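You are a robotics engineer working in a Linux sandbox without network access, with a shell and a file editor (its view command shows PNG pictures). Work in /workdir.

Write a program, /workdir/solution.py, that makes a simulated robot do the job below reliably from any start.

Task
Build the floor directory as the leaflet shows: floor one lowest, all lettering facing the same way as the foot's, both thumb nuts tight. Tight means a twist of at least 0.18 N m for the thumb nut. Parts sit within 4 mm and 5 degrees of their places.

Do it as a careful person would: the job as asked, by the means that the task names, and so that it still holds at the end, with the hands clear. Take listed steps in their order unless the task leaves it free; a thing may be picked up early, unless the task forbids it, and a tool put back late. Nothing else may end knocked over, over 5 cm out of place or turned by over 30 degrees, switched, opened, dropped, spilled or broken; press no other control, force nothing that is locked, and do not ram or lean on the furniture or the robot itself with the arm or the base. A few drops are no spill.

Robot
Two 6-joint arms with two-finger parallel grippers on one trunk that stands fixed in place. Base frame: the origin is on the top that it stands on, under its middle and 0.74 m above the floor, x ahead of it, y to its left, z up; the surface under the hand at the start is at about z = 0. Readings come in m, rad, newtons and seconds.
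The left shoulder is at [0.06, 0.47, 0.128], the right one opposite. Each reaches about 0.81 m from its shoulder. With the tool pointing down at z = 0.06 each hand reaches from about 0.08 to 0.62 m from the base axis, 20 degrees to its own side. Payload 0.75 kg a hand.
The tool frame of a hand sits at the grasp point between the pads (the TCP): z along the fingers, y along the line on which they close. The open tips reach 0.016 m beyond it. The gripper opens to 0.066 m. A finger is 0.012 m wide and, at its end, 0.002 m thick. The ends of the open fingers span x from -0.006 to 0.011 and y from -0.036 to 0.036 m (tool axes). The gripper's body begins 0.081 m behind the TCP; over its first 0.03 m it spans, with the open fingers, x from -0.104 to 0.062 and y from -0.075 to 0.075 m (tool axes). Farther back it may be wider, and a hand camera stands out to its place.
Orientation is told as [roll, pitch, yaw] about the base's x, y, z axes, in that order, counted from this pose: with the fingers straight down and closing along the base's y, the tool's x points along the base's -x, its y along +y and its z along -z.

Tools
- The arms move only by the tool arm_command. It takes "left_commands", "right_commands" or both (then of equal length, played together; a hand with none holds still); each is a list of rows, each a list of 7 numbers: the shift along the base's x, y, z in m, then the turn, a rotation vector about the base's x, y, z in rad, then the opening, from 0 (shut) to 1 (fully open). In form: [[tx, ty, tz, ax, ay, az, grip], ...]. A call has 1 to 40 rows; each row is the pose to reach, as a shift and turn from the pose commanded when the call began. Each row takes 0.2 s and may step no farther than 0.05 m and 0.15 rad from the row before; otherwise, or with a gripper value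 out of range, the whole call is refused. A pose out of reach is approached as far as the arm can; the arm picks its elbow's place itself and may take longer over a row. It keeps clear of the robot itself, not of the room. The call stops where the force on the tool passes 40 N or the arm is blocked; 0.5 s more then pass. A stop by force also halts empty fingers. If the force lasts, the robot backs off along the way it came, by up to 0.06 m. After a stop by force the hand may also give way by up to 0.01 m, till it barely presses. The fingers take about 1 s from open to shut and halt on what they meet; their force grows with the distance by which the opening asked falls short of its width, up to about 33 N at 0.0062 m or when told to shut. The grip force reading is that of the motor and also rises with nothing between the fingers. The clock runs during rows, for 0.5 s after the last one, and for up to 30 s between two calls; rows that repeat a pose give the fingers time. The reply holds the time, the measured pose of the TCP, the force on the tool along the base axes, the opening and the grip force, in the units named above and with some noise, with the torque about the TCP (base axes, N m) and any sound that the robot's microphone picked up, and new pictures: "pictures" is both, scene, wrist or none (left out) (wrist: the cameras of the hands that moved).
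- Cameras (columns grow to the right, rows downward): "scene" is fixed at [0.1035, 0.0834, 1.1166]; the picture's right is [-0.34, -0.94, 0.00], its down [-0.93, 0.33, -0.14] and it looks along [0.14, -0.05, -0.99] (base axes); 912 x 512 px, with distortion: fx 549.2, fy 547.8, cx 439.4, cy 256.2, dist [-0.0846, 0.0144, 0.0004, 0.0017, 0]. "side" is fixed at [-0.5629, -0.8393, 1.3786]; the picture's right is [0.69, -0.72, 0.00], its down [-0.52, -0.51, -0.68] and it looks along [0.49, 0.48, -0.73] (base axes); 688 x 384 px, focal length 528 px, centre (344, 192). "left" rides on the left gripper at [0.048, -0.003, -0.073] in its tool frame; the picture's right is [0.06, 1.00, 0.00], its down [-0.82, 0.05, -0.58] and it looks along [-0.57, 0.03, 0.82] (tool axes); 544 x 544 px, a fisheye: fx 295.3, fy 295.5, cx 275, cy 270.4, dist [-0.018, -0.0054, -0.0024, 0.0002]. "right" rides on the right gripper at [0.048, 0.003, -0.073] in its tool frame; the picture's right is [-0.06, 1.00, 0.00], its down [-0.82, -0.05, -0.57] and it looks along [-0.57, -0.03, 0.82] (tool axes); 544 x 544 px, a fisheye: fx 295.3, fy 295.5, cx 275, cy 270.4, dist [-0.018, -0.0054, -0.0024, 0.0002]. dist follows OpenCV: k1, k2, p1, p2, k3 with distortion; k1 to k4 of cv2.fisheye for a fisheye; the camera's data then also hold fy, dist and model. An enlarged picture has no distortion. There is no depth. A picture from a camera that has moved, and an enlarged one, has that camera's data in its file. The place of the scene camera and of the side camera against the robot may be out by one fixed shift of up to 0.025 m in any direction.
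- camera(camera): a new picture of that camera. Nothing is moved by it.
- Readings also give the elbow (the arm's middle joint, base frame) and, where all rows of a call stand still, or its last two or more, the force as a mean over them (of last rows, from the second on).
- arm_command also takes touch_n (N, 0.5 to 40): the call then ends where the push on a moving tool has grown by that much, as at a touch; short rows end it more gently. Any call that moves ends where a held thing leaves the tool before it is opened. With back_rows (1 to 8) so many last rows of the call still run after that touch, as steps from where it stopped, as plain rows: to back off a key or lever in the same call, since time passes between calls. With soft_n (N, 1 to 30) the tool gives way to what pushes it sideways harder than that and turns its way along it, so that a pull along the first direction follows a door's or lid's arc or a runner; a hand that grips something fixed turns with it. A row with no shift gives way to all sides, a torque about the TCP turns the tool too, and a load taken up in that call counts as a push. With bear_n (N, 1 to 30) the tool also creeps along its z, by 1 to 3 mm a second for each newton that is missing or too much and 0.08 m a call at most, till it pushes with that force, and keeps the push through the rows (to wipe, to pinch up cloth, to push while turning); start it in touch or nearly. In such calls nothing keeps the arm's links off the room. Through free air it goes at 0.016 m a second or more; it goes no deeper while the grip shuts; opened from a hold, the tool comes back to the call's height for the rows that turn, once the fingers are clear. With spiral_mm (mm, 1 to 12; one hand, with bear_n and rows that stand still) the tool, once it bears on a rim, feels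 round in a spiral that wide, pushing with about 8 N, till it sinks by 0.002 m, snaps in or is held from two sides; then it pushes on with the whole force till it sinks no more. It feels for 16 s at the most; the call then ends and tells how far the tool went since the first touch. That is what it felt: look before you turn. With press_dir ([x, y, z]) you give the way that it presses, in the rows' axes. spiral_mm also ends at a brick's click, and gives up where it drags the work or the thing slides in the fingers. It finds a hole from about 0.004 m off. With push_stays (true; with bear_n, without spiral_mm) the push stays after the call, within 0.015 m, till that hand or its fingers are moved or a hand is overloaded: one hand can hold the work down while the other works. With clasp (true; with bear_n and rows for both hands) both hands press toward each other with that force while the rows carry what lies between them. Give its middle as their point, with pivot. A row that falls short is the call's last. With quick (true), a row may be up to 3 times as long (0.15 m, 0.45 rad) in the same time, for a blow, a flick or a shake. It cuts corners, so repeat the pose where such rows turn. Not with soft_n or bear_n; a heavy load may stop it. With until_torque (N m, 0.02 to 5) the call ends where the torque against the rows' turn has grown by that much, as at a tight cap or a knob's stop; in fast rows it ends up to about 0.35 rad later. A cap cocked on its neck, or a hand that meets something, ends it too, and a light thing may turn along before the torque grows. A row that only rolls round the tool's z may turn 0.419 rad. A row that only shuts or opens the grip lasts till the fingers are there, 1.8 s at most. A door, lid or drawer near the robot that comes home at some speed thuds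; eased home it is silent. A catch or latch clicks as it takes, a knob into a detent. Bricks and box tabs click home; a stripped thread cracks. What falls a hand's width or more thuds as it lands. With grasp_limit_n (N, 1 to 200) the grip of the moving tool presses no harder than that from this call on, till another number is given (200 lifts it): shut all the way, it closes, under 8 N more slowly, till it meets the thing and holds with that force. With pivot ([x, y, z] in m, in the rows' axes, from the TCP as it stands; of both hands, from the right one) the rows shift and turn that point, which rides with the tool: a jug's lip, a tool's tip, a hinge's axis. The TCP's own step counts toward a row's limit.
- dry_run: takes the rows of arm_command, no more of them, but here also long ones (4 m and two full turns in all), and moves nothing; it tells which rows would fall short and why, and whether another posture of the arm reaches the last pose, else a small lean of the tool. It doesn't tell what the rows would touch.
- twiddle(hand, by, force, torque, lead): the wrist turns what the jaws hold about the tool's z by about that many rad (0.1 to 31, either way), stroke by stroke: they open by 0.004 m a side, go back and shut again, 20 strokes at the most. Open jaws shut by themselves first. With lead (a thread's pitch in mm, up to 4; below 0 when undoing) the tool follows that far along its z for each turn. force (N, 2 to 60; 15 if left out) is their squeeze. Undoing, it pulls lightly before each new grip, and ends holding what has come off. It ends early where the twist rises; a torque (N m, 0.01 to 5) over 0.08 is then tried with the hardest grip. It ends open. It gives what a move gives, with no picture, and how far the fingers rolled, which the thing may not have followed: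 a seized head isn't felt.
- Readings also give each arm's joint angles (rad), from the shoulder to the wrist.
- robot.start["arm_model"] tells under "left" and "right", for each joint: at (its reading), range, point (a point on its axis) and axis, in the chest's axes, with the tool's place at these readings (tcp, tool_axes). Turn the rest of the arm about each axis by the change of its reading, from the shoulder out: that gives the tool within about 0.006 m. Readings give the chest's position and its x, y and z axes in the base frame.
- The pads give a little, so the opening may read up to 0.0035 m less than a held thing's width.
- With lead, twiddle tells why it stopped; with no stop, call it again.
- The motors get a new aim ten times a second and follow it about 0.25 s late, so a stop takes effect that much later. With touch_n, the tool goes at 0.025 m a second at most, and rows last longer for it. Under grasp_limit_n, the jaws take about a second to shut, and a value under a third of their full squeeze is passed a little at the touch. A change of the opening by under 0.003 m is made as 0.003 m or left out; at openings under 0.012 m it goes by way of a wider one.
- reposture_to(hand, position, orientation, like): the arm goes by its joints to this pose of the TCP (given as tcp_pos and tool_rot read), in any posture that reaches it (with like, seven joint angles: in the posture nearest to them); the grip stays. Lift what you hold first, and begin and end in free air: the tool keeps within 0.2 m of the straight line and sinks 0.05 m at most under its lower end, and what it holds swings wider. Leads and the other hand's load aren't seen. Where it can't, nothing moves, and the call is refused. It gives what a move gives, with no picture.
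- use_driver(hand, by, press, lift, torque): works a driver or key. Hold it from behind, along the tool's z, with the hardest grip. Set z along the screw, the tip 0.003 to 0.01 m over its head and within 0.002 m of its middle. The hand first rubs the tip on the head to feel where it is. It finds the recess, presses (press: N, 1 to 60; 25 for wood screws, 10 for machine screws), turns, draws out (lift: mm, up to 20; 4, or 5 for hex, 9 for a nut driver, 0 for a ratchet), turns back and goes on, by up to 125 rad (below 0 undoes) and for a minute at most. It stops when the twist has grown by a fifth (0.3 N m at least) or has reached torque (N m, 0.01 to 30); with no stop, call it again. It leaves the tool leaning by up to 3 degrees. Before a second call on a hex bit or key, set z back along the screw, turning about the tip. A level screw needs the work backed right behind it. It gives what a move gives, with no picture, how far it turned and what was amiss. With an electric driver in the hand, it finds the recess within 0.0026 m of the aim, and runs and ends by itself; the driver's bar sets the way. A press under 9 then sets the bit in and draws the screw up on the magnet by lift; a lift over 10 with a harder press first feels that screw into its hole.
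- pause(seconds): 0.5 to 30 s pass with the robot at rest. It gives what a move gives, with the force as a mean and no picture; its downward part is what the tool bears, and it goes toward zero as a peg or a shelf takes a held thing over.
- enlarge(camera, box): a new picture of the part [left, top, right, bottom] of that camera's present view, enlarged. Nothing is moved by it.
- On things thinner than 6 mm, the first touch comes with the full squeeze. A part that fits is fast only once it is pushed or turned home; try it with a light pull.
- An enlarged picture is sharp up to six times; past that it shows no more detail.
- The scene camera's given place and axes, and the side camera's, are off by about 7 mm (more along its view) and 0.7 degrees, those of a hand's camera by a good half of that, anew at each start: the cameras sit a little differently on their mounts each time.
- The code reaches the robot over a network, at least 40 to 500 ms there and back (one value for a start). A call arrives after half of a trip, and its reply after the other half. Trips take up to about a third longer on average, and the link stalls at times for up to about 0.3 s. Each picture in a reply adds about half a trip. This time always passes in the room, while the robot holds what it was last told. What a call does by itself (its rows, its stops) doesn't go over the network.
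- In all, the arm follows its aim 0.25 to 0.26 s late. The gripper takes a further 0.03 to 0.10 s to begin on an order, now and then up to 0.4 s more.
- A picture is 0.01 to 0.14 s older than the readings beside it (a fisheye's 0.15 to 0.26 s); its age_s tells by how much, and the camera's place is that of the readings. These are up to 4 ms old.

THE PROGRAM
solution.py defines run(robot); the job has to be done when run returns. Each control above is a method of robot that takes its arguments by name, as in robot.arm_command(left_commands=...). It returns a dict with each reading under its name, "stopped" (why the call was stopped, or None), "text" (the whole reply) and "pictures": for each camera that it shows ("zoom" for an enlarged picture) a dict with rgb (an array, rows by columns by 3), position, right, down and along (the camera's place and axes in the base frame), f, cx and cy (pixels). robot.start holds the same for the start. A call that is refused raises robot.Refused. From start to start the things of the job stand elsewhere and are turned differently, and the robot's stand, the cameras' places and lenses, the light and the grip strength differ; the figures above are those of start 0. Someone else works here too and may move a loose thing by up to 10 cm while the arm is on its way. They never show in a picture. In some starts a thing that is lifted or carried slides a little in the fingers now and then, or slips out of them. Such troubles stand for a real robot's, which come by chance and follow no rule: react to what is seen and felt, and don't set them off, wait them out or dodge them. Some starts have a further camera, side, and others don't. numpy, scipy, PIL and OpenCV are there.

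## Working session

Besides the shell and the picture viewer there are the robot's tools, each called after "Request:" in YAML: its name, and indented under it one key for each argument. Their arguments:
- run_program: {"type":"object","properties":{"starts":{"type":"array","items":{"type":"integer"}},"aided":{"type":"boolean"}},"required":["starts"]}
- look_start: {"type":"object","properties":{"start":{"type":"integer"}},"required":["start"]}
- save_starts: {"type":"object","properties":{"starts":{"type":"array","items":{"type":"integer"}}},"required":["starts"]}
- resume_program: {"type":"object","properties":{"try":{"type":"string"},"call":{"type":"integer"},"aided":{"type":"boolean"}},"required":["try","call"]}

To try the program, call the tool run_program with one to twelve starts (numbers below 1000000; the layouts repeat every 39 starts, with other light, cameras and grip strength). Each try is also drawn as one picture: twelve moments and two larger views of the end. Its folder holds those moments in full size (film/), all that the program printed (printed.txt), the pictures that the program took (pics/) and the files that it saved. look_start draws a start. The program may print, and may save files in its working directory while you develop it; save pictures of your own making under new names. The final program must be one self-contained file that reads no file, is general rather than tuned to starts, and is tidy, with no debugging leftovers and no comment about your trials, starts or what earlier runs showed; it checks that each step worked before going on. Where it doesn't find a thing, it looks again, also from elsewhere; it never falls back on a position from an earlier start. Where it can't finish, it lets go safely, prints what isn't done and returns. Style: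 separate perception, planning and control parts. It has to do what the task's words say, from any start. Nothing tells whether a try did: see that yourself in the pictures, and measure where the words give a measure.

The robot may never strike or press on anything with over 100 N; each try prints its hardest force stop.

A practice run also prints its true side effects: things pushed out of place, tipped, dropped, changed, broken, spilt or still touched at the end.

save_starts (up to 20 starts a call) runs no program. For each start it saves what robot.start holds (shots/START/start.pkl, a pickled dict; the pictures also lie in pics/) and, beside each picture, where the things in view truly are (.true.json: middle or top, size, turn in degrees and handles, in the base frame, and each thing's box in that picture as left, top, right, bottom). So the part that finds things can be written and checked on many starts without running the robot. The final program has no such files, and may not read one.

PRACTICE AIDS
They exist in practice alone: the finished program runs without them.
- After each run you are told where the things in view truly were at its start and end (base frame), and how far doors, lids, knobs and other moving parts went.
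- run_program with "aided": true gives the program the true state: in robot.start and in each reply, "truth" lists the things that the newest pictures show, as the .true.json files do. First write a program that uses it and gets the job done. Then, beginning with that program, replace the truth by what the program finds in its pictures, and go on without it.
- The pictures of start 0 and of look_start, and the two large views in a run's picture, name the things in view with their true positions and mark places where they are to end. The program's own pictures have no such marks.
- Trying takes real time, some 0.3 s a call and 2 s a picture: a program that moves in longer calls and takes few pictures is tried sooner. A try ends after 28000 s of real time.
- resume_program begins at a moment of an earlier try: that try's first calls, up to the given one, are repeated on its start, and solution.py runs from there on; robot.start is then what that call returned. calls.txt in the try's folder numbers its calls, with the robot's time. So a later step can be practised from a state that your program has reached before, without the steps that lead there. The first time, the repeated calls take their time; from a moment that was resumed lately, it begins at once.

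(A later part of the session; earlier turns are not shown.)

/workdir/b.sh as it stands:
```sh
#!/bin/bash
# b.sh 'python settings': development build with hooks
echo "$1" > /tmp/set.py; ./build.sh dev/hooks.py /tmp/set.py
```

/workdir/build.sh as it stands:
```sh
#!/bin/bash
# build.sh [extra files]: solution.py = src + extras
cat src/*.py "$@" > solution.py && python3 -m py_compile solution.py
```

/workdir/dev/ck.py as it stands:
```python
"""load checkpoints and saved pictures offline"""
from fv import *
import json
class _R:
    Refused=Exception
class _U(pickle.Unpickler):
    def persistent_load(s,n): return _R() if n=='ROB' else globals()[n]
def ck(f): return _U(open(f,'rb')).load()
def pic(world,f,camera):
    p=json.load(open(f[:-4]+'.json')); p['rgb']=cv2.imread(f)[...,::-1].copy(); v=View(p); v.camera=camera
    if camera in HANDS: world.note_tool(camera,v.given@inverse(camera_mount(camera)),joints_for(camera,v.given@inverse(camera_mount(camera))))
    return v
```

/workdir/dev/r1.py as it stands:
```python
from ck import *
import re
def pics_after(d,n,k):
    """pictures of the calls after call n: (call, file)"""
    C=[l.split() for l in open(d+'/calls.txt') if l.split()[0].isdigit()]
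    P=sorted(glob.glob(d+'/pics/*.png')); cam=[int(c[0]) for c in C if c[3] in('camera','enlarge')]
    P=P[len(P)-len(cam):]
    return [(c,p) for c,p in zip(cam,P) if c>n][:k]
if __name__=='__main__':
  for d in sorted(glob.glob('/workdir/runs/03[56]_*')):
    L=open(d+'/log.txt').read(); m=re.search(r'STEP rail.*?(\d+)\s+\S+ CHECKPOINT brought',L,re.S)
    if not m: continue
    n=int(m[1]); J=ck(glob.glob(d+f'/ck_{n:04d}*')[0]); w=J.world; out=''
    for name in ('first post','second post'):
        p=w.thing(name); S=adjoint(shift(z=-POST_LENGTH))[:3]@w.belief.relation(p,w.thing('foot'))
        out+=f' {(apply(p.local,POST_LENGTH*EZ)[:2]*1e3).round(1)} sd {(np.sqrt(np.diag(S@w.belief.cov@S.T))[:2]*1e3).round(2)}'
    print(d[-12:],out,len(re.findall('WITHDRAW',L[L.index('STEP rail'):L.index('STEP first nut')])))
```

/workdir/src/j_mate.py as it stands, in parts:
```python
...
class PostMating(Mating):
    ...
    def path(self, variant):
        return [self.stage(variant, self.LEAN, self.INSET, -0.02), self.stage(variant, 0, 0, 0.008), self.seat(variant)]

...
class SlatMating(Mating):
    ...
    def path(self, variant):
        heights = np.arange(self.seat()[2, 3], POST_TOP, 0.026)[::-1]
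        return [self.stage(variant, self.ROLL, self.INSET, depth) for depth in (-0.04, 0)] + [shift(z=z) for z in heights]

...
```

View /workdir/v/a.png

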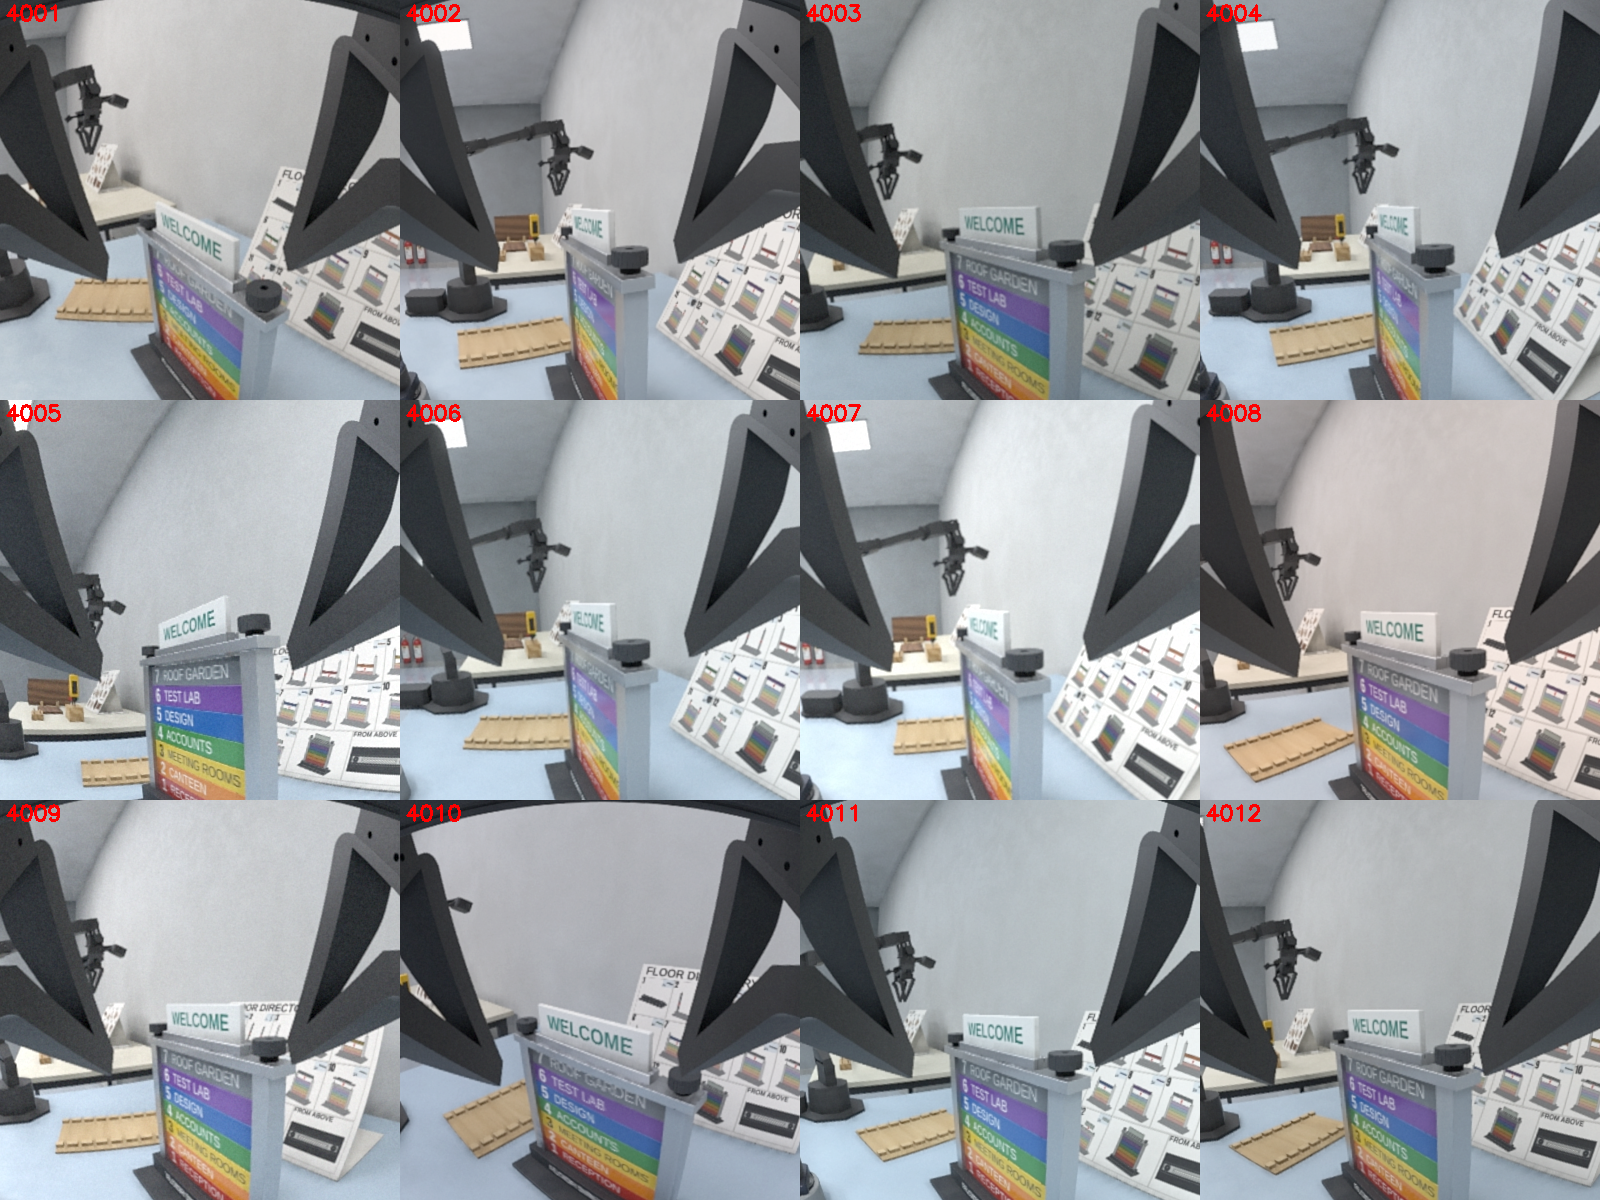

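View /workdir/runs/038_start4002/film.png

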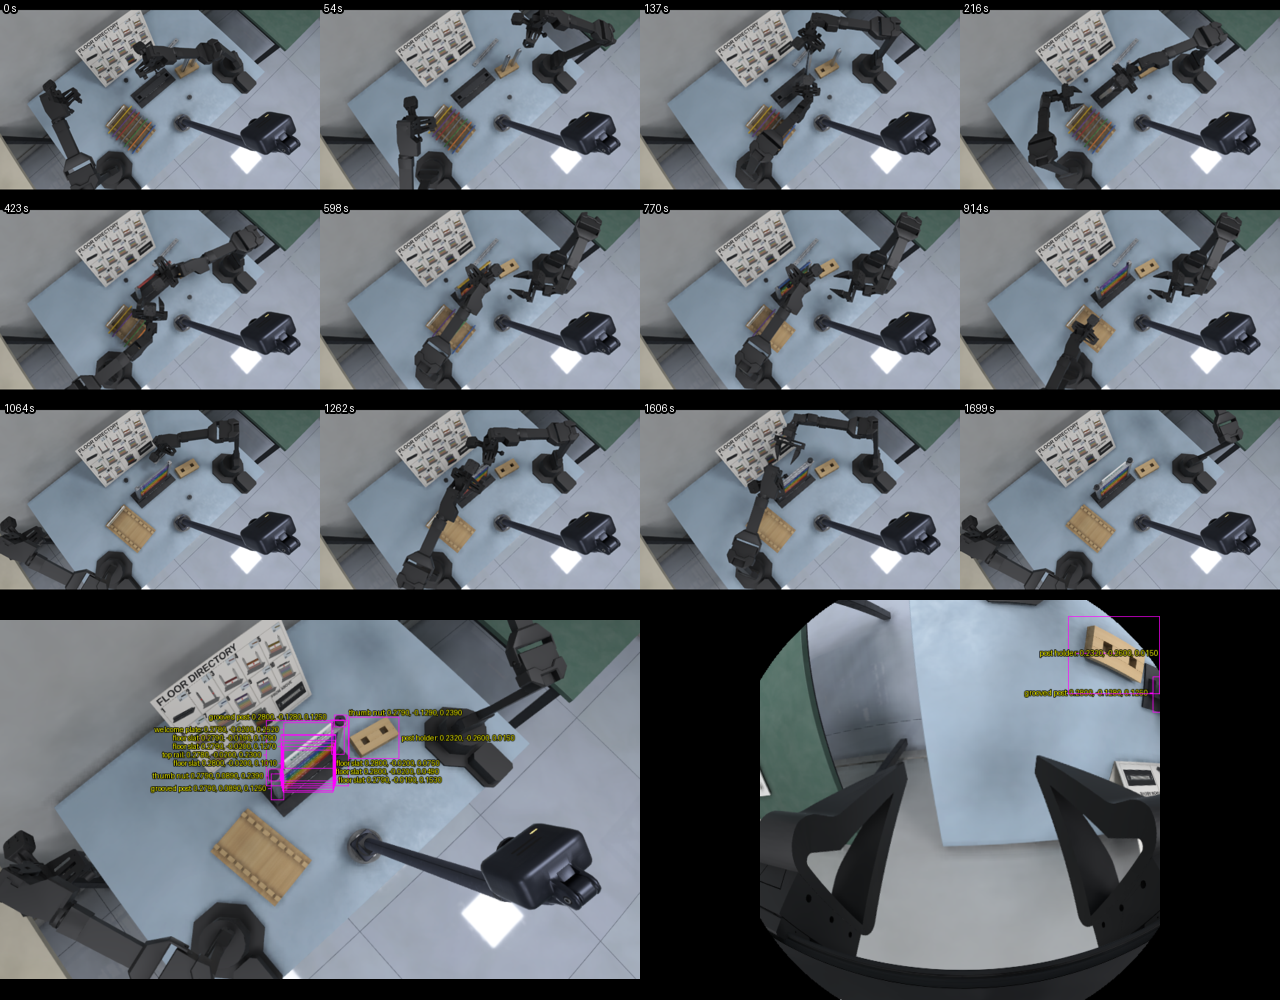

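Request:
run_program:
  starts: [4013,4014,4015,4016,4017,4018,4019,4020,4021,4022,4023,4024]

```text
start 4013: the program ran to its end; ended at 1533 s after 962 calls; force stops 0; side effects: none; picture: runs/039_start4013/film.png
truly, at the start (base frame, m): grooved post middle [0.313, -0.319, 0.123], turned 180.0 degrees; grooved post middle [0.312, -0.389, 0.123], turned -90.0 degrees; top rail middle [0.46, -0.392, 0.01], turned -118.0 degrees; floor slat middle [0.242, 0.214, 0.019], turned -66.0 degrees; floor slat middle [0.16, 0.177, 0.019], turned -66.0 degrees; floor slat middle [0.297, 0.239, 0.019], turned -66.0 degrees; floor slat middle [0.187, 0.19, 0.019], turned -66.0 degrees; floor slat middle [0.132, 0.165, 0.019], turned -66.0 degrees; floor slat middle [0.269, 0.227, 0.019], turned -66.0 degrees; floor slat middle [0.214, 0.202, 0.019], turned -66.0 degrees; welcome plate middle [0.324, 0.251, 0.029], turned -66.0 degrees; thumb nut middle [0.122, -0.249, 0.009], turned -117.0 degrees; thumb nut middle [0.223, -0.416, 0.009], turned 137.0 degrees; sign foot middle [0.33, -0.12, 0.018], turned -90.0 degrees; post holder middle [0.312, -0.354, 0.015], turned -90.0 degrees; slat holder middle [0.228, 0.208, 0.007], turned -66.0 degrees
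truly, at the end (base frame, m): grooved post middle [0.33, -0.228, 0.125], turned 89.0 degrees; grooved post middle [0.33, -0.013, 0.125], turned -91.0 degrees; top rail middle [0.329, -0.12, 0.23], turned 90.0 degrees; floor slat middle [0.33, -0.12, 0.049], turned -90.0 degrees; floor slat middle [0.33, -0.12, 0.075], turned -90.0 degrees; floor slat middle [0.33, -0.121, 0.101], turned -90.0 degrees; floor slat middle [0.33, -0.12, 0.127], turned -90.0 degrees; floor slat middle [0.33, -0.12, 0.153], turned -90.0 degrees; floor slat middle [0.33, -0.12, 0.179], turned -90.0 degrees; floor slat middle [0.33, -0.12, 0.205], turned -90.0 degrees; welcome plate middle [0.329, -0.121, 0.252], turned -90.0 degrees; thumb nut middle [0.33, -0.227, 0.238], turned 126.0 degrees; thumb nut middle [0.33, -0.013, 0.238], turned 23.0 degrees; post holder middle [0.312, -0.354, 0.015], turned -90.0 degrees
Trying the step 'rail' again: the rail is not where it should be.
The floor directory is built, and both thumb nuts are tight.

start 4014: the program ran to its end; ended at 1396 s after 879 calls; force stops 0; side effects: none; picture: runs/039_start4014/film.png
truly, at the start (base frame, m): grooved post middle [0.165, -0.23, 0.123], turned -176.0 degrees; grooved post middle [0.169, -0.3, 0.123], turned -86.0 degrees; top rail middle [0.452, -0.143, 0.01], turned -83.0 degrees; floor slat middle [0.275, 0.242, 0.019], turned -87.0 degrees; floor slat middle [0.185, 0.238, 0.019], turned -87.0 degrees; floor slat middle [0.335, 0.245, 0.019], turned -87.0 degrees; floor slat middle [0.215, 0.239, 0.019], turned -87.0 degrees; floor slat middle [0.155, 0.236, 0.019], turned -87.0 degrees; floor slat middle [0.305, 0.244, 0.019], turned -87.0 degrees; floor slat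 middle [0.245, 0.241, 0.019], turned -87.0 degrees; welcome plate middle [0.365, 0.247, 0.029], turned -87.0 degrees; thumb nut middle [0.435, 0.052, 0.009], turned 177.0 degrees; thumb nut middle [0.367, -0.358, 0.009], turned 13.0 degrees; sign foot middle [0.33, -0.07, 0.018], turned -90.0 degrees; slat holder middle [0.26, 0.241, 0.007], turned -87.0 degrees; post holder middle [0.167, -0.265, 0.015], turned -86.0 degrees
truly, at the end (base frame, m): grooved post middle [0.33, -0.178, 0.125], turned 89.0 degrees; grooved post middle [0.33, 0.038, 0.125], turned -91.0 degrees; top rail middle [0.33, -0.07, 0.23], turned -90.0 degrees; floor slat middle [0.33, -0.07, 0.049], turned -90.0 degrees; floor slat middle [0.33, -0.07, 0.075], turned -90.0 degrees; floor slat middle [0.33, -0.069, 0.101], turned -90.0 degrees; floor slat middle [0.33, -0.07, 0.127], turned -90.0 degrees; floor slat middle [0.33, -0.069, 0.153], turned -90.0 degrees; floor slat middle [0.33, -0.07, 0.179], turned -90.0 degrees; floor slat middle [0.33, -0.07, 0.205], turned -90.0 degrees; welcome plate middle [0.33, -0.071, 0.252], turned -90.0 degrees; thumb nut middle [0.33, 0.038, 0.238], turned -151.0 degrees; thumb nut middle [0.33, -0.177, 0.238], turned 140.0 degrees
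Trying the step 'second nut' again: the second nut is not where it should be.
The floor directory is built, and both thumb nuts are tight.

start 4015: the program ran to its end; ended at 1388 s after 861 calls; force stops 0; side effects: none; picture: runs/039_start4015/film.png
truly, at the start (base frame, m): grooved post middle [0.242, -0.336, 0.123], turned -158.0 degrees; grooved post middle [0.268, -0.401, 0.123], turned -68.0 degrees; top rail middle [0.489, -0.425, 0.01], turned -132.0 degrees; floor slat middle [0.249, 0.218, 0.019], turned -119.0 degrees; floor slat middle [0.17, 0.262, 0.019], turned -119.0 degrees; floor slat middle [0.301, 0.189, 0.019], turned -119.0 degrees; floor slat middle [0.197, 0.248, 0.019], turned -119.0 degrees; floor slat middle [0.144, 0.277, 0.019], turned -119.0 degrees; floor slat middle [0.275, 0.203, 0.019], turned -119.0 degrees; floor slat middle [0.223, 0.233, 0.019], turned -119.0 degrees; welcome plate middle [0.327, 0.174, 0.029], turned -119.0 degrees; thumb nut middle [0.418, -0.197, 0.009], turned -64.0 degrees; thumb nut middle [0.062, -0.232, 0.009], turned 51.0 degrees; sign foot middle [0.28, -0.12, 0.018], turned -90.0 degrees; slat holder middle [0.236, 0.226, 0.007], turned -119.0 degrees; leaflet middle [0.588, -0.078, 0.133], turned -90.0 degrees
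truly, at the end (base frame, m): grooved post middle [0.28, -0.228, 0.125], turned 90.0 degrees; grooved post middle [0.28, -0.012, 0.125], turned -91.0 degrees; top rail middle [0.279, -0.119, 0.23], turned -90.0 degrees; floor slat middle [0.28, -0.12, 0.049], turned -90.0 degrees; floor slat middle [0.28, -0.12, 0.075], turned -90.0 degrees; floor slat middle [0.28, -0.12, 0.101], turned -90.0 degrees; floor slat middle [0.28, -0.12, 0.127], turned -90.0 degrees; floor slat middle [0.28, -0.12, 0.153], turned -90.0 degrees; floor slat middle [0.28, -0.12, 0.179], turned -90.0 degrees; floor slat middle [0.28, -0.12, 0.205], turned -90.0 degrees; welcome plate middle [0.279, -0.119, 0.252], turned -90.0 degrees; thumb nut middle [0.28, -0.013, 0.238], turned -177.0 degrees; thumb nut middle [0.28, -0.228, 0.238], turned 51.0 degrees; post holder middle [0.255, -0.369, 0.015], turned -68.0 degrees
Trying the step 'second nut' again: the second nut is not where it should be.
The floor directory is built, and both thumb nuts are tight.

start 4016: the program ran to its end; ended at 1329 s after 839 calls; force stops 0; side effects: none; picture: runs/039_start4016/film.png
truly, at the start (base frame, m): grooved post middle [0.194, -0.319, 0.123], turned -168.0 degrees; grooved post middle [0.198, -0.383, 0.123], turned -78.0 degrees; top rail middle [0.36, -0.469, 0.01], turned 87.0 degrees; floor slat middle [0.345, 0.251, 0.019], turned -83.0 degrees; floor slat middle [0.256, 0.24, 0.019], turned -83.0 degrees; floor slat middle [0.405, 0.259, 0.019], turned -83.0 degrees; floor slat middle [0.286, 0.244, 0.019], turned -83.0 degrees; floor slat middle [0.226, 0.236, 0.019], turned -83.0 degrees; floor slat middle [0.375, 0.255, 0.019], turned -83.0 degrees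; floor slat middle [0.315, 0.248, 0.019], turned -83.0 degrees; welcome plate middle [0.434, 0.263, 0.029], turned -83.0 degrees; thumb nut middle [0.209, -0.108, 0.009], turned -81.0 degrees; thumb nut middle [0.357, -0.289, 0.009], turned 99.0 degrees; slat holder middle [0.33, 0.249, 0.007], turned -83.0 degrees; sign foot middle [0.33, -0.07, 0.018], turned -90.0 degrees; leaflet middle [0.626, -0.095, 0.133], turned -93.0 degrees
truly, at the end (base frame, m): grooved post middle [0.33, -0.179, 0.125], turned 90.0 degrees; grooved post middle [0.33, 0.039, 0.125], turned -90.0 degrees; top rail middle [0.33, -0.07, 0.23], turned -90.0 degrees; floor slat middle [0.33, -0.07, 0.049], turned -90.0 degrees; floor slat middle [0.33, -0.07, 0.075], turned -90.0 degrees; floor slat middle [0.33, -0.07, 0.101], turned -90.0 degrees; floor slat middle [0.33, -0.069, 0.127], turned -90.0 degrees; floor slat middle [0.33, -0.069, 0.153], turned -90.0 degrees; floor slat middle [0.33, -0.068, 0.179], turned -90.0 degrees; floor slat middle [0.33, -0.068, 0.205], turned -90.0 degrees; welcome plate middle [0.33, -0.069, 0.252], turned -90.0 degrees; thumb nut middle [0.33, 0.039, 0.239], turned -90.0 degrees; thumb nut middle [0.33, -0.179, 0.238], turned 71.0 degrees; post holder middle [0.201, -0.353, 0.015], turned -78.0 degrees; slat holder middle [0.328, 0.249, 0.007], turned -82.0 degrees
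The floor directory is built, and both thumb nuts are tight.

start 4017: the program ran to its end; ended at 1620 s after 957 calls; force stops 1, the hardest at 40 N; side effects: none; picture: runs/039_start4017/film.png
truly, at the start (base frame, m): grooved post middle [0.367, -0.211, 0.123], turned -166.0 degrees; grooved post middle [0.384, -0.279, 0.123], turned -76.0 degrees; top rail middle [0.224, -0.096, 0.01], turned -97.0 degrees; floor slat middle [0.334, 0.388, 0.019], turned -80.0 degrees; floor slat middle [0.246, 0.373, 0.019], turned -80.0 degrees; floor slat middle [0.394, 0.398, 0.019], turned -80.0 degrees; floor slat middle [0.275, 0.378, 0.019], turned -80.0 degrees; floor slat middle [0.216, 0.368, 0.019], turned -80.0 degrees; floor slat middle [0.364, 0.393, 0.019], turned -80.0 degrees; floor slat middle [0.305, 0.383, 0.019], turned -80.0 degrees; welcome plate middle [0.423, 0.403, 0.029], turned -80.0 degrees; thumb nut middle [0.5, -0.082, 0.009], turned -103.0 degrees; thumb nut middle [0.08, -0.247, 0.009], turned 61.0 degrees; slat holder middle [0.32, 0.385, 0.007], turned -80.0 degrees; post holder middle [0.376, -0.245, 0.015], turned -76.0 degrees; sign foot middle [0.33, 0.03, 0.018], turned -90.0 degrees
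truly, at the end (base frame, m): grooved post middle [0.33, -0.078, 0.125], turned 90.0 degrees; grooved post middle [0.33, 0.139, 0.125], turned -91.0 degrees; top rail middle [0.33, 0.03, 0.23], turned -91.0 degrees; floor slat middle [0.33, 0.03, 0.049], turned -90.0 degrees; floor slat middle [0.33, 0.03, 0.075], turned -90.0 degrees; floor slat middle [0.33, 0.03, 0.101], turned -90.0 degrees; floor slat middle [0.33, 0.03, 0.127], turned -90.0 degrees; floor slat middle [0.33, 0.03, 0.153], turned -90.0 degrees; floor slat middle [0.33, 0.03, 0.179], turned -90.0 degrees; floor slat middle [0.33, 0.03, 0.205], turned -90.0 degrees; welcome plate middle [0.33, 0.03, 0.252], turned -91.0 degrees; thumb nut middle [0.33, 0.139, 0.239], turned -81.0 degrees; thumb nut middle [0.33, -0.079, 0.238], turned -115.0 degrees; slat holder middle [0.318, 0.385, 0.007], turned -80.0 degrees; post holder middle [0.376, -0.245, 0.015], turned -76.0 degrees
Trying the step 'purple' again: the purple does not go into its place.
The floor directory is built, and both thumb nuts are tight.

start 4018: the program ran to its end; ended at 1395 s after 881 calls; force stops 0; side effects: none; picture: runs/039_start4018/film.png
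truly, at the start (base frame, m): grooved post middle [0.272, -0.245, 0.123], turned -180.0 degrees; grooved post middle [0.273, -0.315, 0.123], turned -90.0 degrees; top rail middle [0.403, -0.215, 0.01], turned -106.0 degrees; floor slat middle [0.28, 0.288, 0.019], turned -79.0 degrees; floor slat middle [0.192, 0.27, 0.019], turned -79.0 degrees; floor slat middle [0.339, 0.3, 0.019], turned -79.0 degrees; floor slat middle [0.222, 0.276, 0.019], turned -79.0 degrees; floor slat middle [0.163, 0.264, 0.019], turned -79.0 degrees; floor slat middle [0.31, 0.294, 0.019], turned -79.0 degrees; floor slat middle [0.251, 0.282, 0.019], turned -79.0 degrees; welcome plate middle [0.369, 0.306, 0.029], turned -79.0 degrees; thumb nut middle [0.116, -0.229, 0.009], turned 51.0 degrees; thumb nut middle [0.352, -0.41, 0.009], turned -15.0 degrees; slat holder middle [0.266, 0.285, 0.007], turned -79.0 degrees; sign foot middle [0.28, -0.02, 0.018], turned -90.0 degrees; post holder middle [0.272, -0.28, 0.015], turned -90.0 degrees
truly, at the end (base frame, m): grooved post middle [0.28, -0.128, 0.125], turned 90.0 degrees; grooved post middle [0.28, 0.088, 0.125], turned -91.0 degrees; top rail middle [0.28, -0.02, 0.23], turned 90.0 degrees; floor slat middle [0.28, -0.02, 0.049], turned -90.0 degrees; floor slat middle [0.28, -0.021, 0.075], turned -90.0 degrees; floor slat middle [0.28, -0.021, 0.101], turned -90.0 degrees; floor slat middle [0.28, -0.021, 0.127], turned -90.0 degrees; floor slat middle [0.28, -0.02, 0.153], turned -90.0 degrees; floor slat middle [0.28, -0.02, 0.179], turned -90.0 degrees; floor slat middle [0.28, -0.02, 0.205], turned -90.0 degrees; welcome plate middle [0.28, -0.021, 0.252], turned -90.0 degrees; thumb nut middle [0.28, -0.129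, 0.238], turned 14.0 degrees; thumb nut middle [0.28, 0.089, 0.239], turned -149.0 degrees; post holder middle [0.272, -0.28, 0.015], turned -90.0 degrees; slat holder middle [0.262, 0.284, 0.007], turned -78.0 degrees
Trying the step 'first post' again: stopped in row 7 (right hand): the held thing left the tool; the commanded pose is now the measured one.
Trying the step 'red' again: out of the left arm's reach.
The floor directory is built, and both thumb nuts are tight.

start 4019: the program ran to its end; ended at 1469 s after 869 calls; force stops 0; side effects: none; picture: runs/039_start4019/film.png
truly, at the start (base frame, m): grooved post middle [0.243, -0.298, 0.123], turned 142.0 degrees; grooved post middle [0.2, -0.353, 0.123], turned -128.0 degrees; top rail middle [0.43, -0.309, 0.01], turned 82.0 degrees; floor slat middle [0.28, 0.247, 0.019], turned -88.0 degrees; floor slat middle [0.19, 0.244, 0.019], turned -88.0 degrees; floor slat middle [0.34, 0.249, 0.019], turned -88.0 degrees; floor slat middle [0.22, 0.245, 0.019], turned -88.0 degrees; floor slat middle [0.16, 0.243, 0.019], turned -88.0 degrees; floor slat middle [0.31, 0.248, 0.019], turned -88.0 degrees; floor slat middle [0.25, 0.246, 0.019], turned -88.0 degrees; welcome plate middle [0.37, 0.25, 0.029], turned -88.0 degrees; thumb nut middle [0.174, -0.094, 0.009], turned 55.0 degrees; thumb nut middle [0.16, -0.034, 0.009], turned -13.0 degrees; sign foot middle [0.33, -0.07, 0.018], turned -90.0 degrees; slat holder middle [0.265, 0.246, 0.007], turned -88.0 degrees; leaflet middle [0.641, -0.14, 0.133], turned -95.0 degrees
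truly, at the end (base frame, m): grooved post middle [0.33, -0.178, 0.125], turned 89.0 degrees; grooved post middle [0.33, 0.038, 0.125], turned -90.0 degrees; top rail middle [0.33, -0.071, 0.229], turned -91.0 degrees; floor slat middle [0.33, -0.07, 0.049], turned -90.0 degrees; floor slat middle [0.33, -0.07, 0.075], turned -90.0 degrees; floor slat middle [0.33, -0.07, 0.101], turned -90.0 degrees; floor slat middle [0.33, -0.07, 0.127], turned -90.0 degrees; floor slat middle [0.33, -0.07, 0.153], turned -90.0 degrees; floor slat middle [0.33, -0.07, 0.179], turned -90.0 degrees; floor slat middle [0.33, -0.07, 0.205], turned -90.0 degrees; welcome plate middle [0.33, -0.07, 0.252], turned -90.0 degrees; thumb nut middle [0.33, 0.038, 0.238], turned -47.0 degrees; thumb nut middle [0.33, -0.178, 0.238], turned 20.0 degrees; post holder middle [0.221, -0.326, 0.015], turned -128.0 degrees; slat holder middle [0.265, 0.246, 0.007], turned -88.0 degrees
Trying the step 'rail' again: the rail is not where it should be.
The floor directory is built, and both thumb nuts are tight.

start 4020: the program ran to its end; ended at 1502 s after 916 calls; force stops 0; side effects: none; picture: runs/039_start4020/film.png
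truly, at the start (base frame, m): grooved post middle [0.232, -0.296, 0.123], turned -141.0 degrees; grooved post middle [0.276, -0.35, 0.123], turned -51.0 degrees; top rail middle [0.412, -0.36, 0.01], turned -76.0 degrees; floor slat middle [0.365, 0.224, 0.019], turned -96.0 degrees; floor slat middle [0.276, 0.235, 0.019], turned -96.0 degrees; floor slat middle [0.425, 0.218, 0.019], turned -96.0 degrees; floor slat middle [0.306, 0.231, 0.019], turned -96.0 degrees; floor slat middle [0.246, 0.238, 0.019], turned -96.0 degrees; floor slat middle [0.395, 0.221, 0.019], turned -96.0 degrees; floor slat middle [0.336, 0.228, 0.019], turned -96.0 degrees; welcome plate middle [0.455, 0.214, 0.029], turned -96.0 degrees; thumb nut middle [0.334, -0.443, 0.009], turned 15.0 degrees; thumb nut middle [0.441, -0.19, 0.009], turned -162.0 degrees; sign foot middle [0.33, -0.07, 0.018], turned -90.0 degrees; slat holder middle [0.351, 0.226, 0.007], turned -96.0 degrees; post holder middle [0.254, -0.323, 0.015], turned -51.0 degrees
truly, at the end (base frame, m): grooved post middle [0.329, -0.178, 0.125], turned 90.0 degrees; grooved post middle [0.329, 0.039, 0.125], turned -90.0 degrees; top rail middle [0.329, -0.07, 0.23], turned 90.0 degrees; floor slat middle [0.33, -0.069, 0.049], turned -90.0 degrees; floor slat middle [0.33, -0.07, 0.075], turned -90.0 degrees; floor slat middle [0.329, -0.07, 0.101], turned -90.0 degrees; floor slat middle [0.329, -0.07, 0.127], turned -90.0 degrees; floor slat middle [0.329, -0.07, 0.153], turned -90.0 degrees; floor slat middle [0.328, -0.07, 0.179], turned -90.0 degrees; floor slat middle [0.328, -0.069, 0.205], turned -90.0 degrees; welcome plate middle [0.329, -0.07, 0.252], turned -90.0 degrees; thumb nut middle [0.328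, 0.039, 0.239], turned 149.0 degrees; thumb nut middle [0.329, -0.179, 0.239], turned 109.0 degrees; post holder middle [0.254, -0.323, 0.015], turned -51.0 degrees
The floor directory is built, and both thumb nuts are tight.

start 4021: the program ran to its end; ended at 1212 s after 789 calls; force stops 0; side effects: none; picture: runs/039_start4021/film.png
truly, at the start (base frame, m): grooved post middle [0.196, -0.183, 0.123], turned 176.0 degrees; grooved post middle [0.192, -0.253, 0.123], turned -94.0 degrees; top rail middle [0.444, -0.285, 0.01], turned 106.0 degrees; floor slat middle [0.334, 0.328, 0.019], turned -88.0 degrees; floor slat middle [0.244, 0.325, 0.019], turned -88.0 degrees; floor slat middle [0.394, 0.33, 0.019], turned -88.0 degrees; floor slat middle [0.274, 0.326, 0.019], turned -88.0 degrees; floor slat middle [0.214, 0.324, 0.019], turned -88.0 degrees; floor slat middle [0.364, 0.329, 0.019], turned -88.0 degrees; floor slat middle [0.304, 0.327, 0.019], turned -88.0 degrees; welcome plate middle [0.424, 0.331, 0.029], turned -88.0 degrees; thumb nut middle [0.324, -0.313, 0.009], turned -39.0 degrees; thumb nut middle [0.175, -0.082, 0.009], turned -66.0 degrees; slat holder middle [0.319, 0.327, 0.007], turned -88.0 degrees; post holder middle [0.194, -0.218, 0.015], turned -94.0 degrees
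truly, at the end (base frame, m): grooved post middle [0.329, -0.079, 0.125], turned 89.0 degrees; grooved post middle [0.329, 0.138, 0.125], turned -91.0 degrees; top rail middle [0.329, 0.03, 0.23], turned -90.0 degrees; floor slat middle [0.33, 0.03, 0.049], turned -90.0 degrees; floor slat middle [0.33, 0.029, 0.075], turned -90.0 degrees; floor slat middle [0.33, 0.029, 0.101], turned -90.0 degrees; floor slat middle [0.329, 0.029, 0.127], turned -90.0 degrees; floor slat middle [0.329, 0.029, 0.153], turned -90.0 degrees; floor slat middle [0.329, 0.029, 0.179], turned -90.0 degrees; floor slat middle [0.329, 0.029, 0.205], turned -90.0 degrees; welcome plate middle [0.329, 0.029, 0.252], turned -90.0 degrees; thumb nut middle [0.329, -0.079, 0.239], turned -136.0 degrees; thumb nut middle [0.329, 0.138, 0.239], turned -157.0 degrees; slat holder middle [0.317, 0.327, 0.007], turned -88.0 degrees
Trying the step 'rail' again: the rail is not where it should be.
The floor directory is built, and both thumb nuts are tight.

start 4022: the program ran to its end; ended at 1281 s after 786 calls; force stops 0; side effects: none; picture: runs/039_start4022/film.png
truly, at the start (base frame, m): grooved post middle [0.188, -0.252, 0.123], turned 148.0 degrees; grooved post middle [0.151, -0.312, 0.123], turned -122.0 degrees; top rail middle [0.438, -0.404, 0.01], turned 173.0 degrees; floor slat middle [0.41, 0.319, 0.019], turned -90.0 degrees; floor slat middle [0.32, 0.32, 0.019], turned -90.0 degrees; floor slat middle [0.47, 0.318, 0.019], turned -90.0 degrees; floor slat middle [0.35, 0.319, 0.019], turned -90.0 degrees; floor slat middle [0.29, 0.32, 0.019], turned -90.0 degrees; floor slat middle [0.44, 0.319, 0.019], turned -90.0 degrees; floor slat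 middle [0.38, 0.319, 0.019], turned -90.0 degrees; welcome plate middle [0.5, 0.318, 0.029], turned -90.0 degrees; thumb nut middle [0.387, -0.035, 0.009], turned 159.0 degrees; thumb nut middle [0.281, -0.211, 0.009], turned -123.0 degrees; sign foot middle [0.28, -0.02, 0.018], turned -90.0 degrees; leaflet middle [0.559, -0.045, 0.133], turned -85.0 degrees; slat holder middle [0.395, 0.319, 0.007], turned -90.0 degrees
truly, at the end (base frame, m): grooved post middle [0.28, -0.128, 0.125], turned 89.0 degrees; grooved post middle [0.28, 0.088, 0.125], turned -91.0 degrees; top rail middle [0.28, -0.02, 0.229], turned 91.0 degrees; floor slat middle [0.28, -0.021, 0.049], turned -90.0 degrees; floor slat middle [0.28, -0.02, 0.075], turned -90.0 degrees; floor slat middle [0.28, -0.02, 0.101], turned -90.0 degrees; floor slat middle [0.28, -0.02, 0.127], turned -90.0 degrees; floor slat middle [0.28, -0.019, 0.153], turned -90.0 degrees; floor slat middle [0.28, -0.02, 0.179], turned -90.0 degrees; floor slat middle [0.28, -0.02, 0.205], turned -90.0 degrees; welcome plate middle [0.28, -0.019, 0.252], turned -90.0 degrees; thumb nut middle [0.28, -0.128, 0.238], turned 45.0 degrees; thumb nut middle [0.28, 0.088, 0.238], turned 152.0 degrees; slat holder middle [0.397, 0.319, 0.007], turned -91.0 degrees; post holder middle [0.17, -0.282, 0.015], turned -122.0 degrees
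Trying the step 'second nut' again: the second nut is not where it should be.
The floor directory is built, and both thumb nuts are tight.

start 4023: the program ran to its end; ended at 1564 s after 996 calls; force stops 0; side effects: none; picture: runs/039_start4023/film.png
truly, at the start (base frame, m): grooved post middle [0.349, -0.301, 0.123], turned 174.0 degrees; grooved post middle [0.342, -0.371, 0.123], turned -96.0 degrees; top rail middle [0.483, -0.308, 0.01], turned 76.0 degrees; floor slat middle [0.219, 0.221, 0.019], turned -95.0 degrees; floor slat middle [0.129, 0.23, 0.019], turned -95.0 degrees; floor slat middle [0.278, 0.216, 0.019], turned -95.0 degrees; floor slat middle [0.159, 0.227, 0.019], turned -95.0 degrees; floor slat middle [0.099, 0.233, 0.019], turned -95.0 degrees; floor slat middle [0.249, 0.219, 0.019], turned -95.0 degrees; floor slat middle [0.189, 0.224, 0.019], turned -95.0 degrees; welcome plate middle [0.308, 0.213, 0.029], turned -95.0 degrees; thumb nut middle [0.239, -0.429, 0.009], turned 108.0 degrees; thumb nut middle [0.465, -0.032, 0.009], turned -28.0 degrees; sign foot middle [0.33, -0.07, 0.018], turned -90.0 degrees; slat holder middle [0.204, 0.223, 0.007], turned -95.0 degrees; leaflet middle [0.662, -0.108, 0.133], turned -92.0 degrees
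truly, at the end (base frame, m): grooved post middle [0.331, -0.178, 0.125], turned 89.0 degrees; grooved post middle [0.331, 0.038, 0.125], turned -90.0 degrees; top rail middle [0.331, -0.07, 0.23], turned -90.0 degrees; floor slat middle [0.33, -0.07, 0.049], turned -90.0 degrees; floor slat middle [0.33, -0.07, 0.075], turned -90.0 degrees; floor slat middle [0.33, -0.071, 0.101], turned -90.0 degrees; floor slat middle [0.33, -0.071, 0.127], turned -90.0 degrees; floor slat middle [0.331, -0.071, 0.153], turned -90.0 degrees; floor slat middle [0.331, -0.071, 0.179], turned -90.0 degrees; floor slat middle [0.332, -0.071, 0.205], turned -90.0 degrees; welcome plate middle [0.331, -0.071, 0.252], turned -90.0 degrees; thumb nut middle [0.331, 0.039, 0.239], turned 172.0 degrees; thumb nut middle [0.332, -0.179, 0.239], turned 96.0 degrees; post holder middle [0.345, -0.336, 0.015], turned -96.0 degrees
Trying the step 'second nut' again: the second nut is not where it should be.
The floor directory is built, and both thumb nuts are tight.

start 4024: the program ran to its end; ended at 1362 s after 855 calls; force stops 0; side effects: none; picture: runs/039_start4024/film.png
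truly, at the start (base frame, m): grooved post middle [0.179, -0.178, 0.123], turned 151.0 degrees; grooved post middle [0.145, -0.239, 0.123], turned -119.0 degrees; top rail middle [0.195, -0.349, 0.01], turned 169.0 degrees; floor slat middle [0.324, 0.346, 0.019], turned -122.0 degrees; floor slat middle [0.248, 0.394, 0.019], turned -122.0 degrees; floor slat middle [0.374, 0.314, 0.019], turned -122.0 degrees; floor slat middle [0.273, 0.378, 0.019], turned -122.0 degrees; floor slat middle [0.223, 0.41, 0.019], turned -122.0 degrees; floor slat middle [0.349, 0.33, 0.019], turned -122.0 degrees; floor slat middle [0.298, 0.362, 0.019], turned -122.0 degrees; welcome plate middle [0.4, 0.298, 0.029], turned -122.0 degrees; thumb nut middle [0.229, 0.007, 0.009], turned 24.0 degrees; thumb nut middle [0.434, -0.117, 0.009], turned -60.0 degrees; sign foot middle [0.33, 0.03, 0.018], turned -90.0 degrees; slat holder middle [0.311, 0.354, 0.007], turned -122.0 degrees; post holder middle [0.162, -0.208, 0.015], turned -119.0 degrees
truly, at the end (base frame, m): grooved post middle [0.331, -0.076, 0.125], turned 86.0 degrees; grooved post middle [0.34, 0.139, 0.125], turned -93.0 degrees; top rail middle [0.336, 0.032, 0.229], turned 88.0 degrees; floor slat middle [0.336, 0.032, 0.049], turned -92.0 degrees; floor slat middle [0.336, 0.031, 0.075], turned -92.0 degrees; floor slat middle [0.336, 0.032, 0.101], turned -92.0 degrees; floor slat middle [0.336, 0.032, 0.127], turned -92.0 degrees; floor slat middle [0.336, 0.032, 0.153], turned -92.0 degrees; floor slat middle [0.336, 0.032, 0.179], turned -92.0 degrees; floor slat middle [0.335, 0.032, 0.205], turned -92.0 degrees; welcome plate middle [0.336, 0.032, 0.252], turned -92.0 degrees; thumb nut middle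 [0.34, 0.139, 0.238], turned -152.0 degrees; thumb nut middle [0.331, -0.076, 0.238], turned -163.0 degrees; slat holder middle [0.311, 0.354, 0.007], turned -123.0 degrees
Trying the step 'first nut' again: the first nut is not where it should be.
The floor directory is built, and both thumb nuts are tight.
```

```bash
cd /workdir; cat runs/039_start4017/printed.txt; grep -n -i -E "pause" runs/039_start4017/calls.txt | head; ls runs/039_start4017/film; python3 - <<'E'
import sys; sys.path.insert(0,'dev')
from r1 import *
d='/workdir/runs/039_start4017'
C=[l.split() for l in open(d+'/calls.txt') if l.split()[0].isdigit()]
n=[int(c[0]) for c in C if c[3]=='pause'][0]
print([(c,os.path.basename(p)[:-4]) for c,p in pics_after(d,n-135,70) if c<n+12])
E
```

```text
Trying the step 'purple' again: the purple does not go into its place.
The floor directory is built, and both thumb nuts are tight.
481:481 839.9 s pause
482:482 841.6 s pause
00_0s.png
01_58s.png
02_113s.png
03_224s.png
04_341s.png
05_517s.png
06_678s.png
07_835s.png
08_940s.png
09_1149s.png
10_1348s.png
11_1620s.png
[(348, '377_right'), (349, '378_left'), (364, '383_right'), (365, '384_left'), (369, '386_zoom'), (370, '387_left'), (373, '403_right'), (374, '404_left'), (377, '408_right'), (378, '409_left'), (380, '413_right'), (381, '414_left'), (395, '417_right'), (396, '418_left'), (399, '420_zoom'), (400, '421_left'), (404, '436_right'), (405, '437_left'), (407, '440_right'), (408, '441_left'), (422, '445_right'), (423, '446_left'), (426, '448_zoom'), (427, '449_left'), (429, '464_right'), (430, '465_left'), (432, '468_right'), (433, '469_left'), (449, '471_right'), (450, '472_left'), (453, '474_zoom'), (454, '475_left'), (460, '492_right'), (461, '493_left'), (463, '496_right'), (464, '497_left'), (474, '504_right'),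 (475, '505_left'), (483, '507_zoom'), (486, '508_left'), (489, '518_right'), (491, '519_left')]
```

```bash
cd /workdir; python3 - <<'E'
import cv2,numpy as np
T=[]
for n in ('373_right','403_right','436_right','464_right','492_right','504_right','386_zoom','404_left','437_left'):
    import os
    f=f'/workdir/runs/039_start4017/pics/{n}.png'
    if not os.path.exists(f): f='/workdir/runs/039_start4017/pics/383_right.png'; n='383_right'
    im=cv2.imread(f); im=cv2.resize(im[::-1,::-1],(480,480)); im=(255*(im/255)**.75).astype(np.uint8); cv2.putText(im,n,(5,20),0,.7,(0,0,255),2); T.append(im)
cv2.imwrite('/workdir/v/a.png',np.vstack([np.hstack(T[i:i+3]) for i in (0,3,6)]))
E
```

```text
(no output)
```

View /workdir/v/a.png

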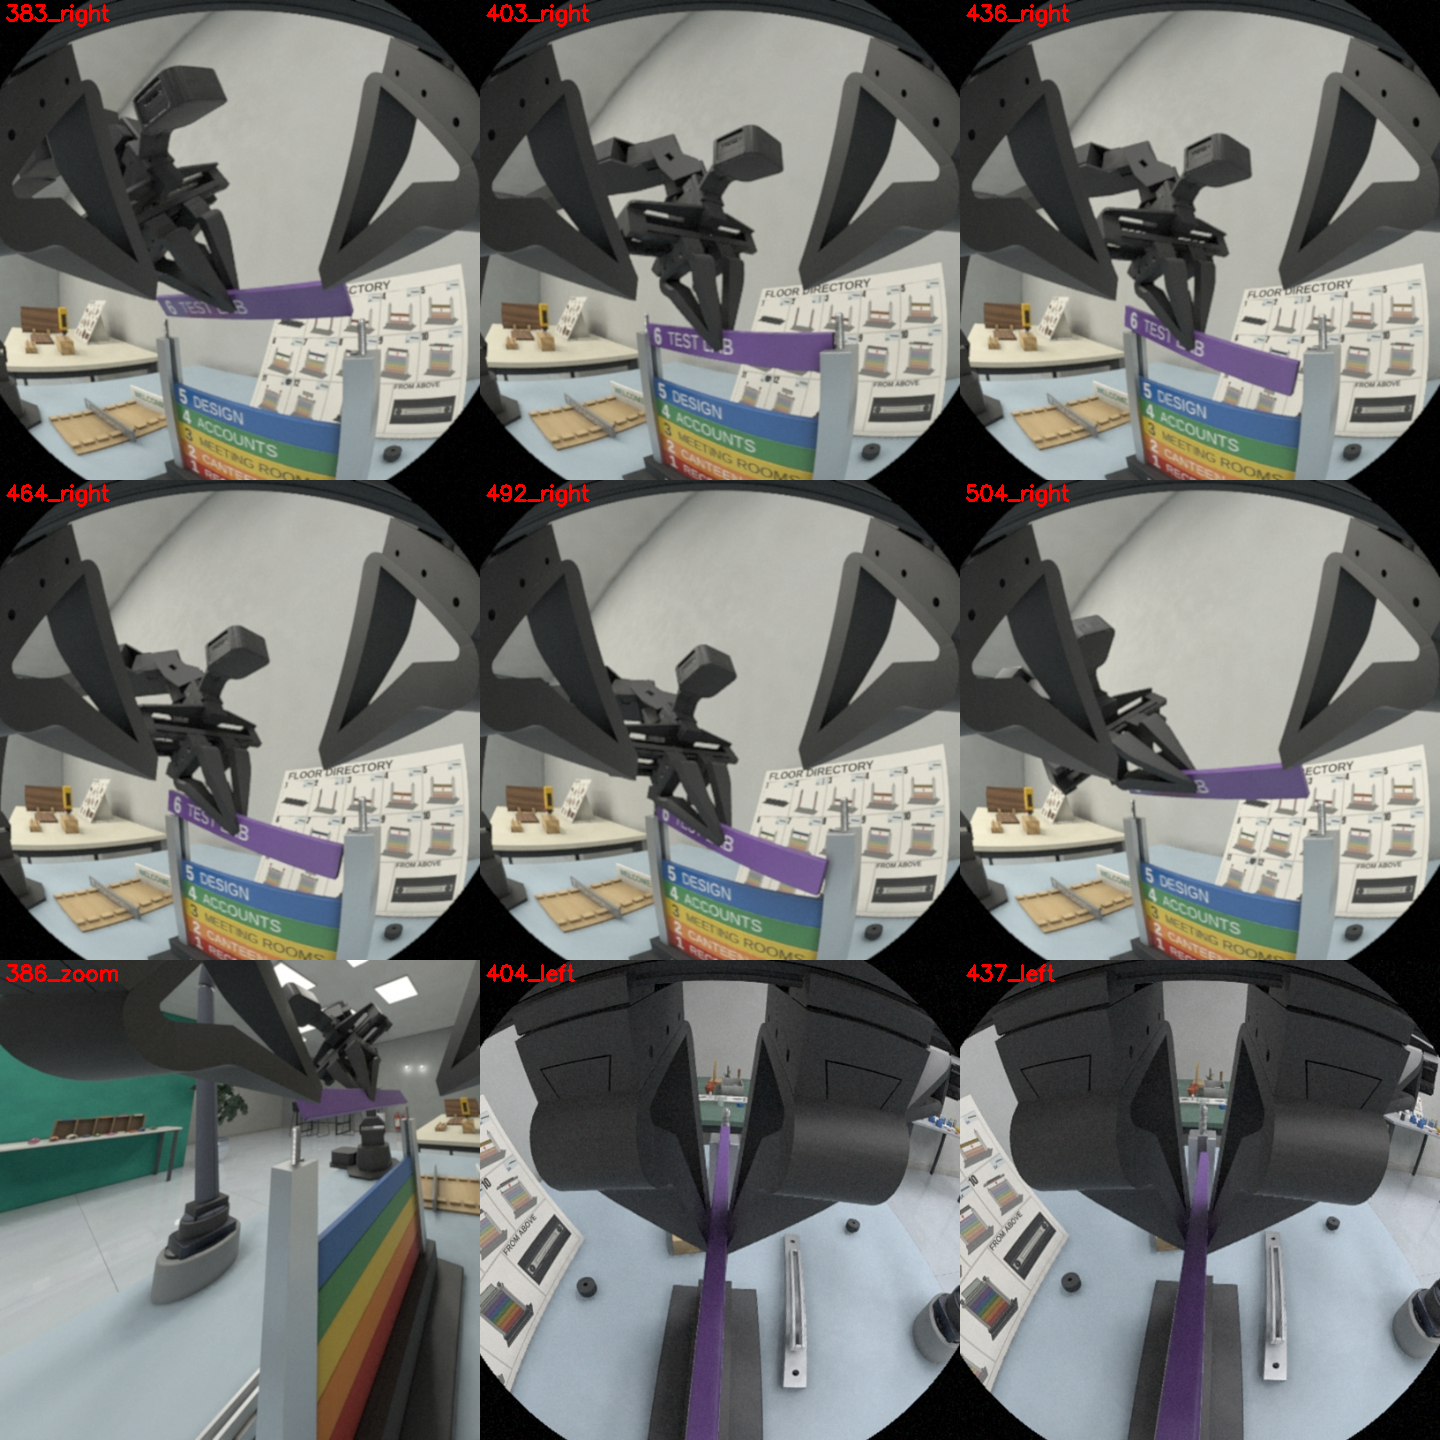

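```bash
cd /workdir; ./b.sh 'QUIT=False; UNTIL="rail"'
```

```text
(no output)
```

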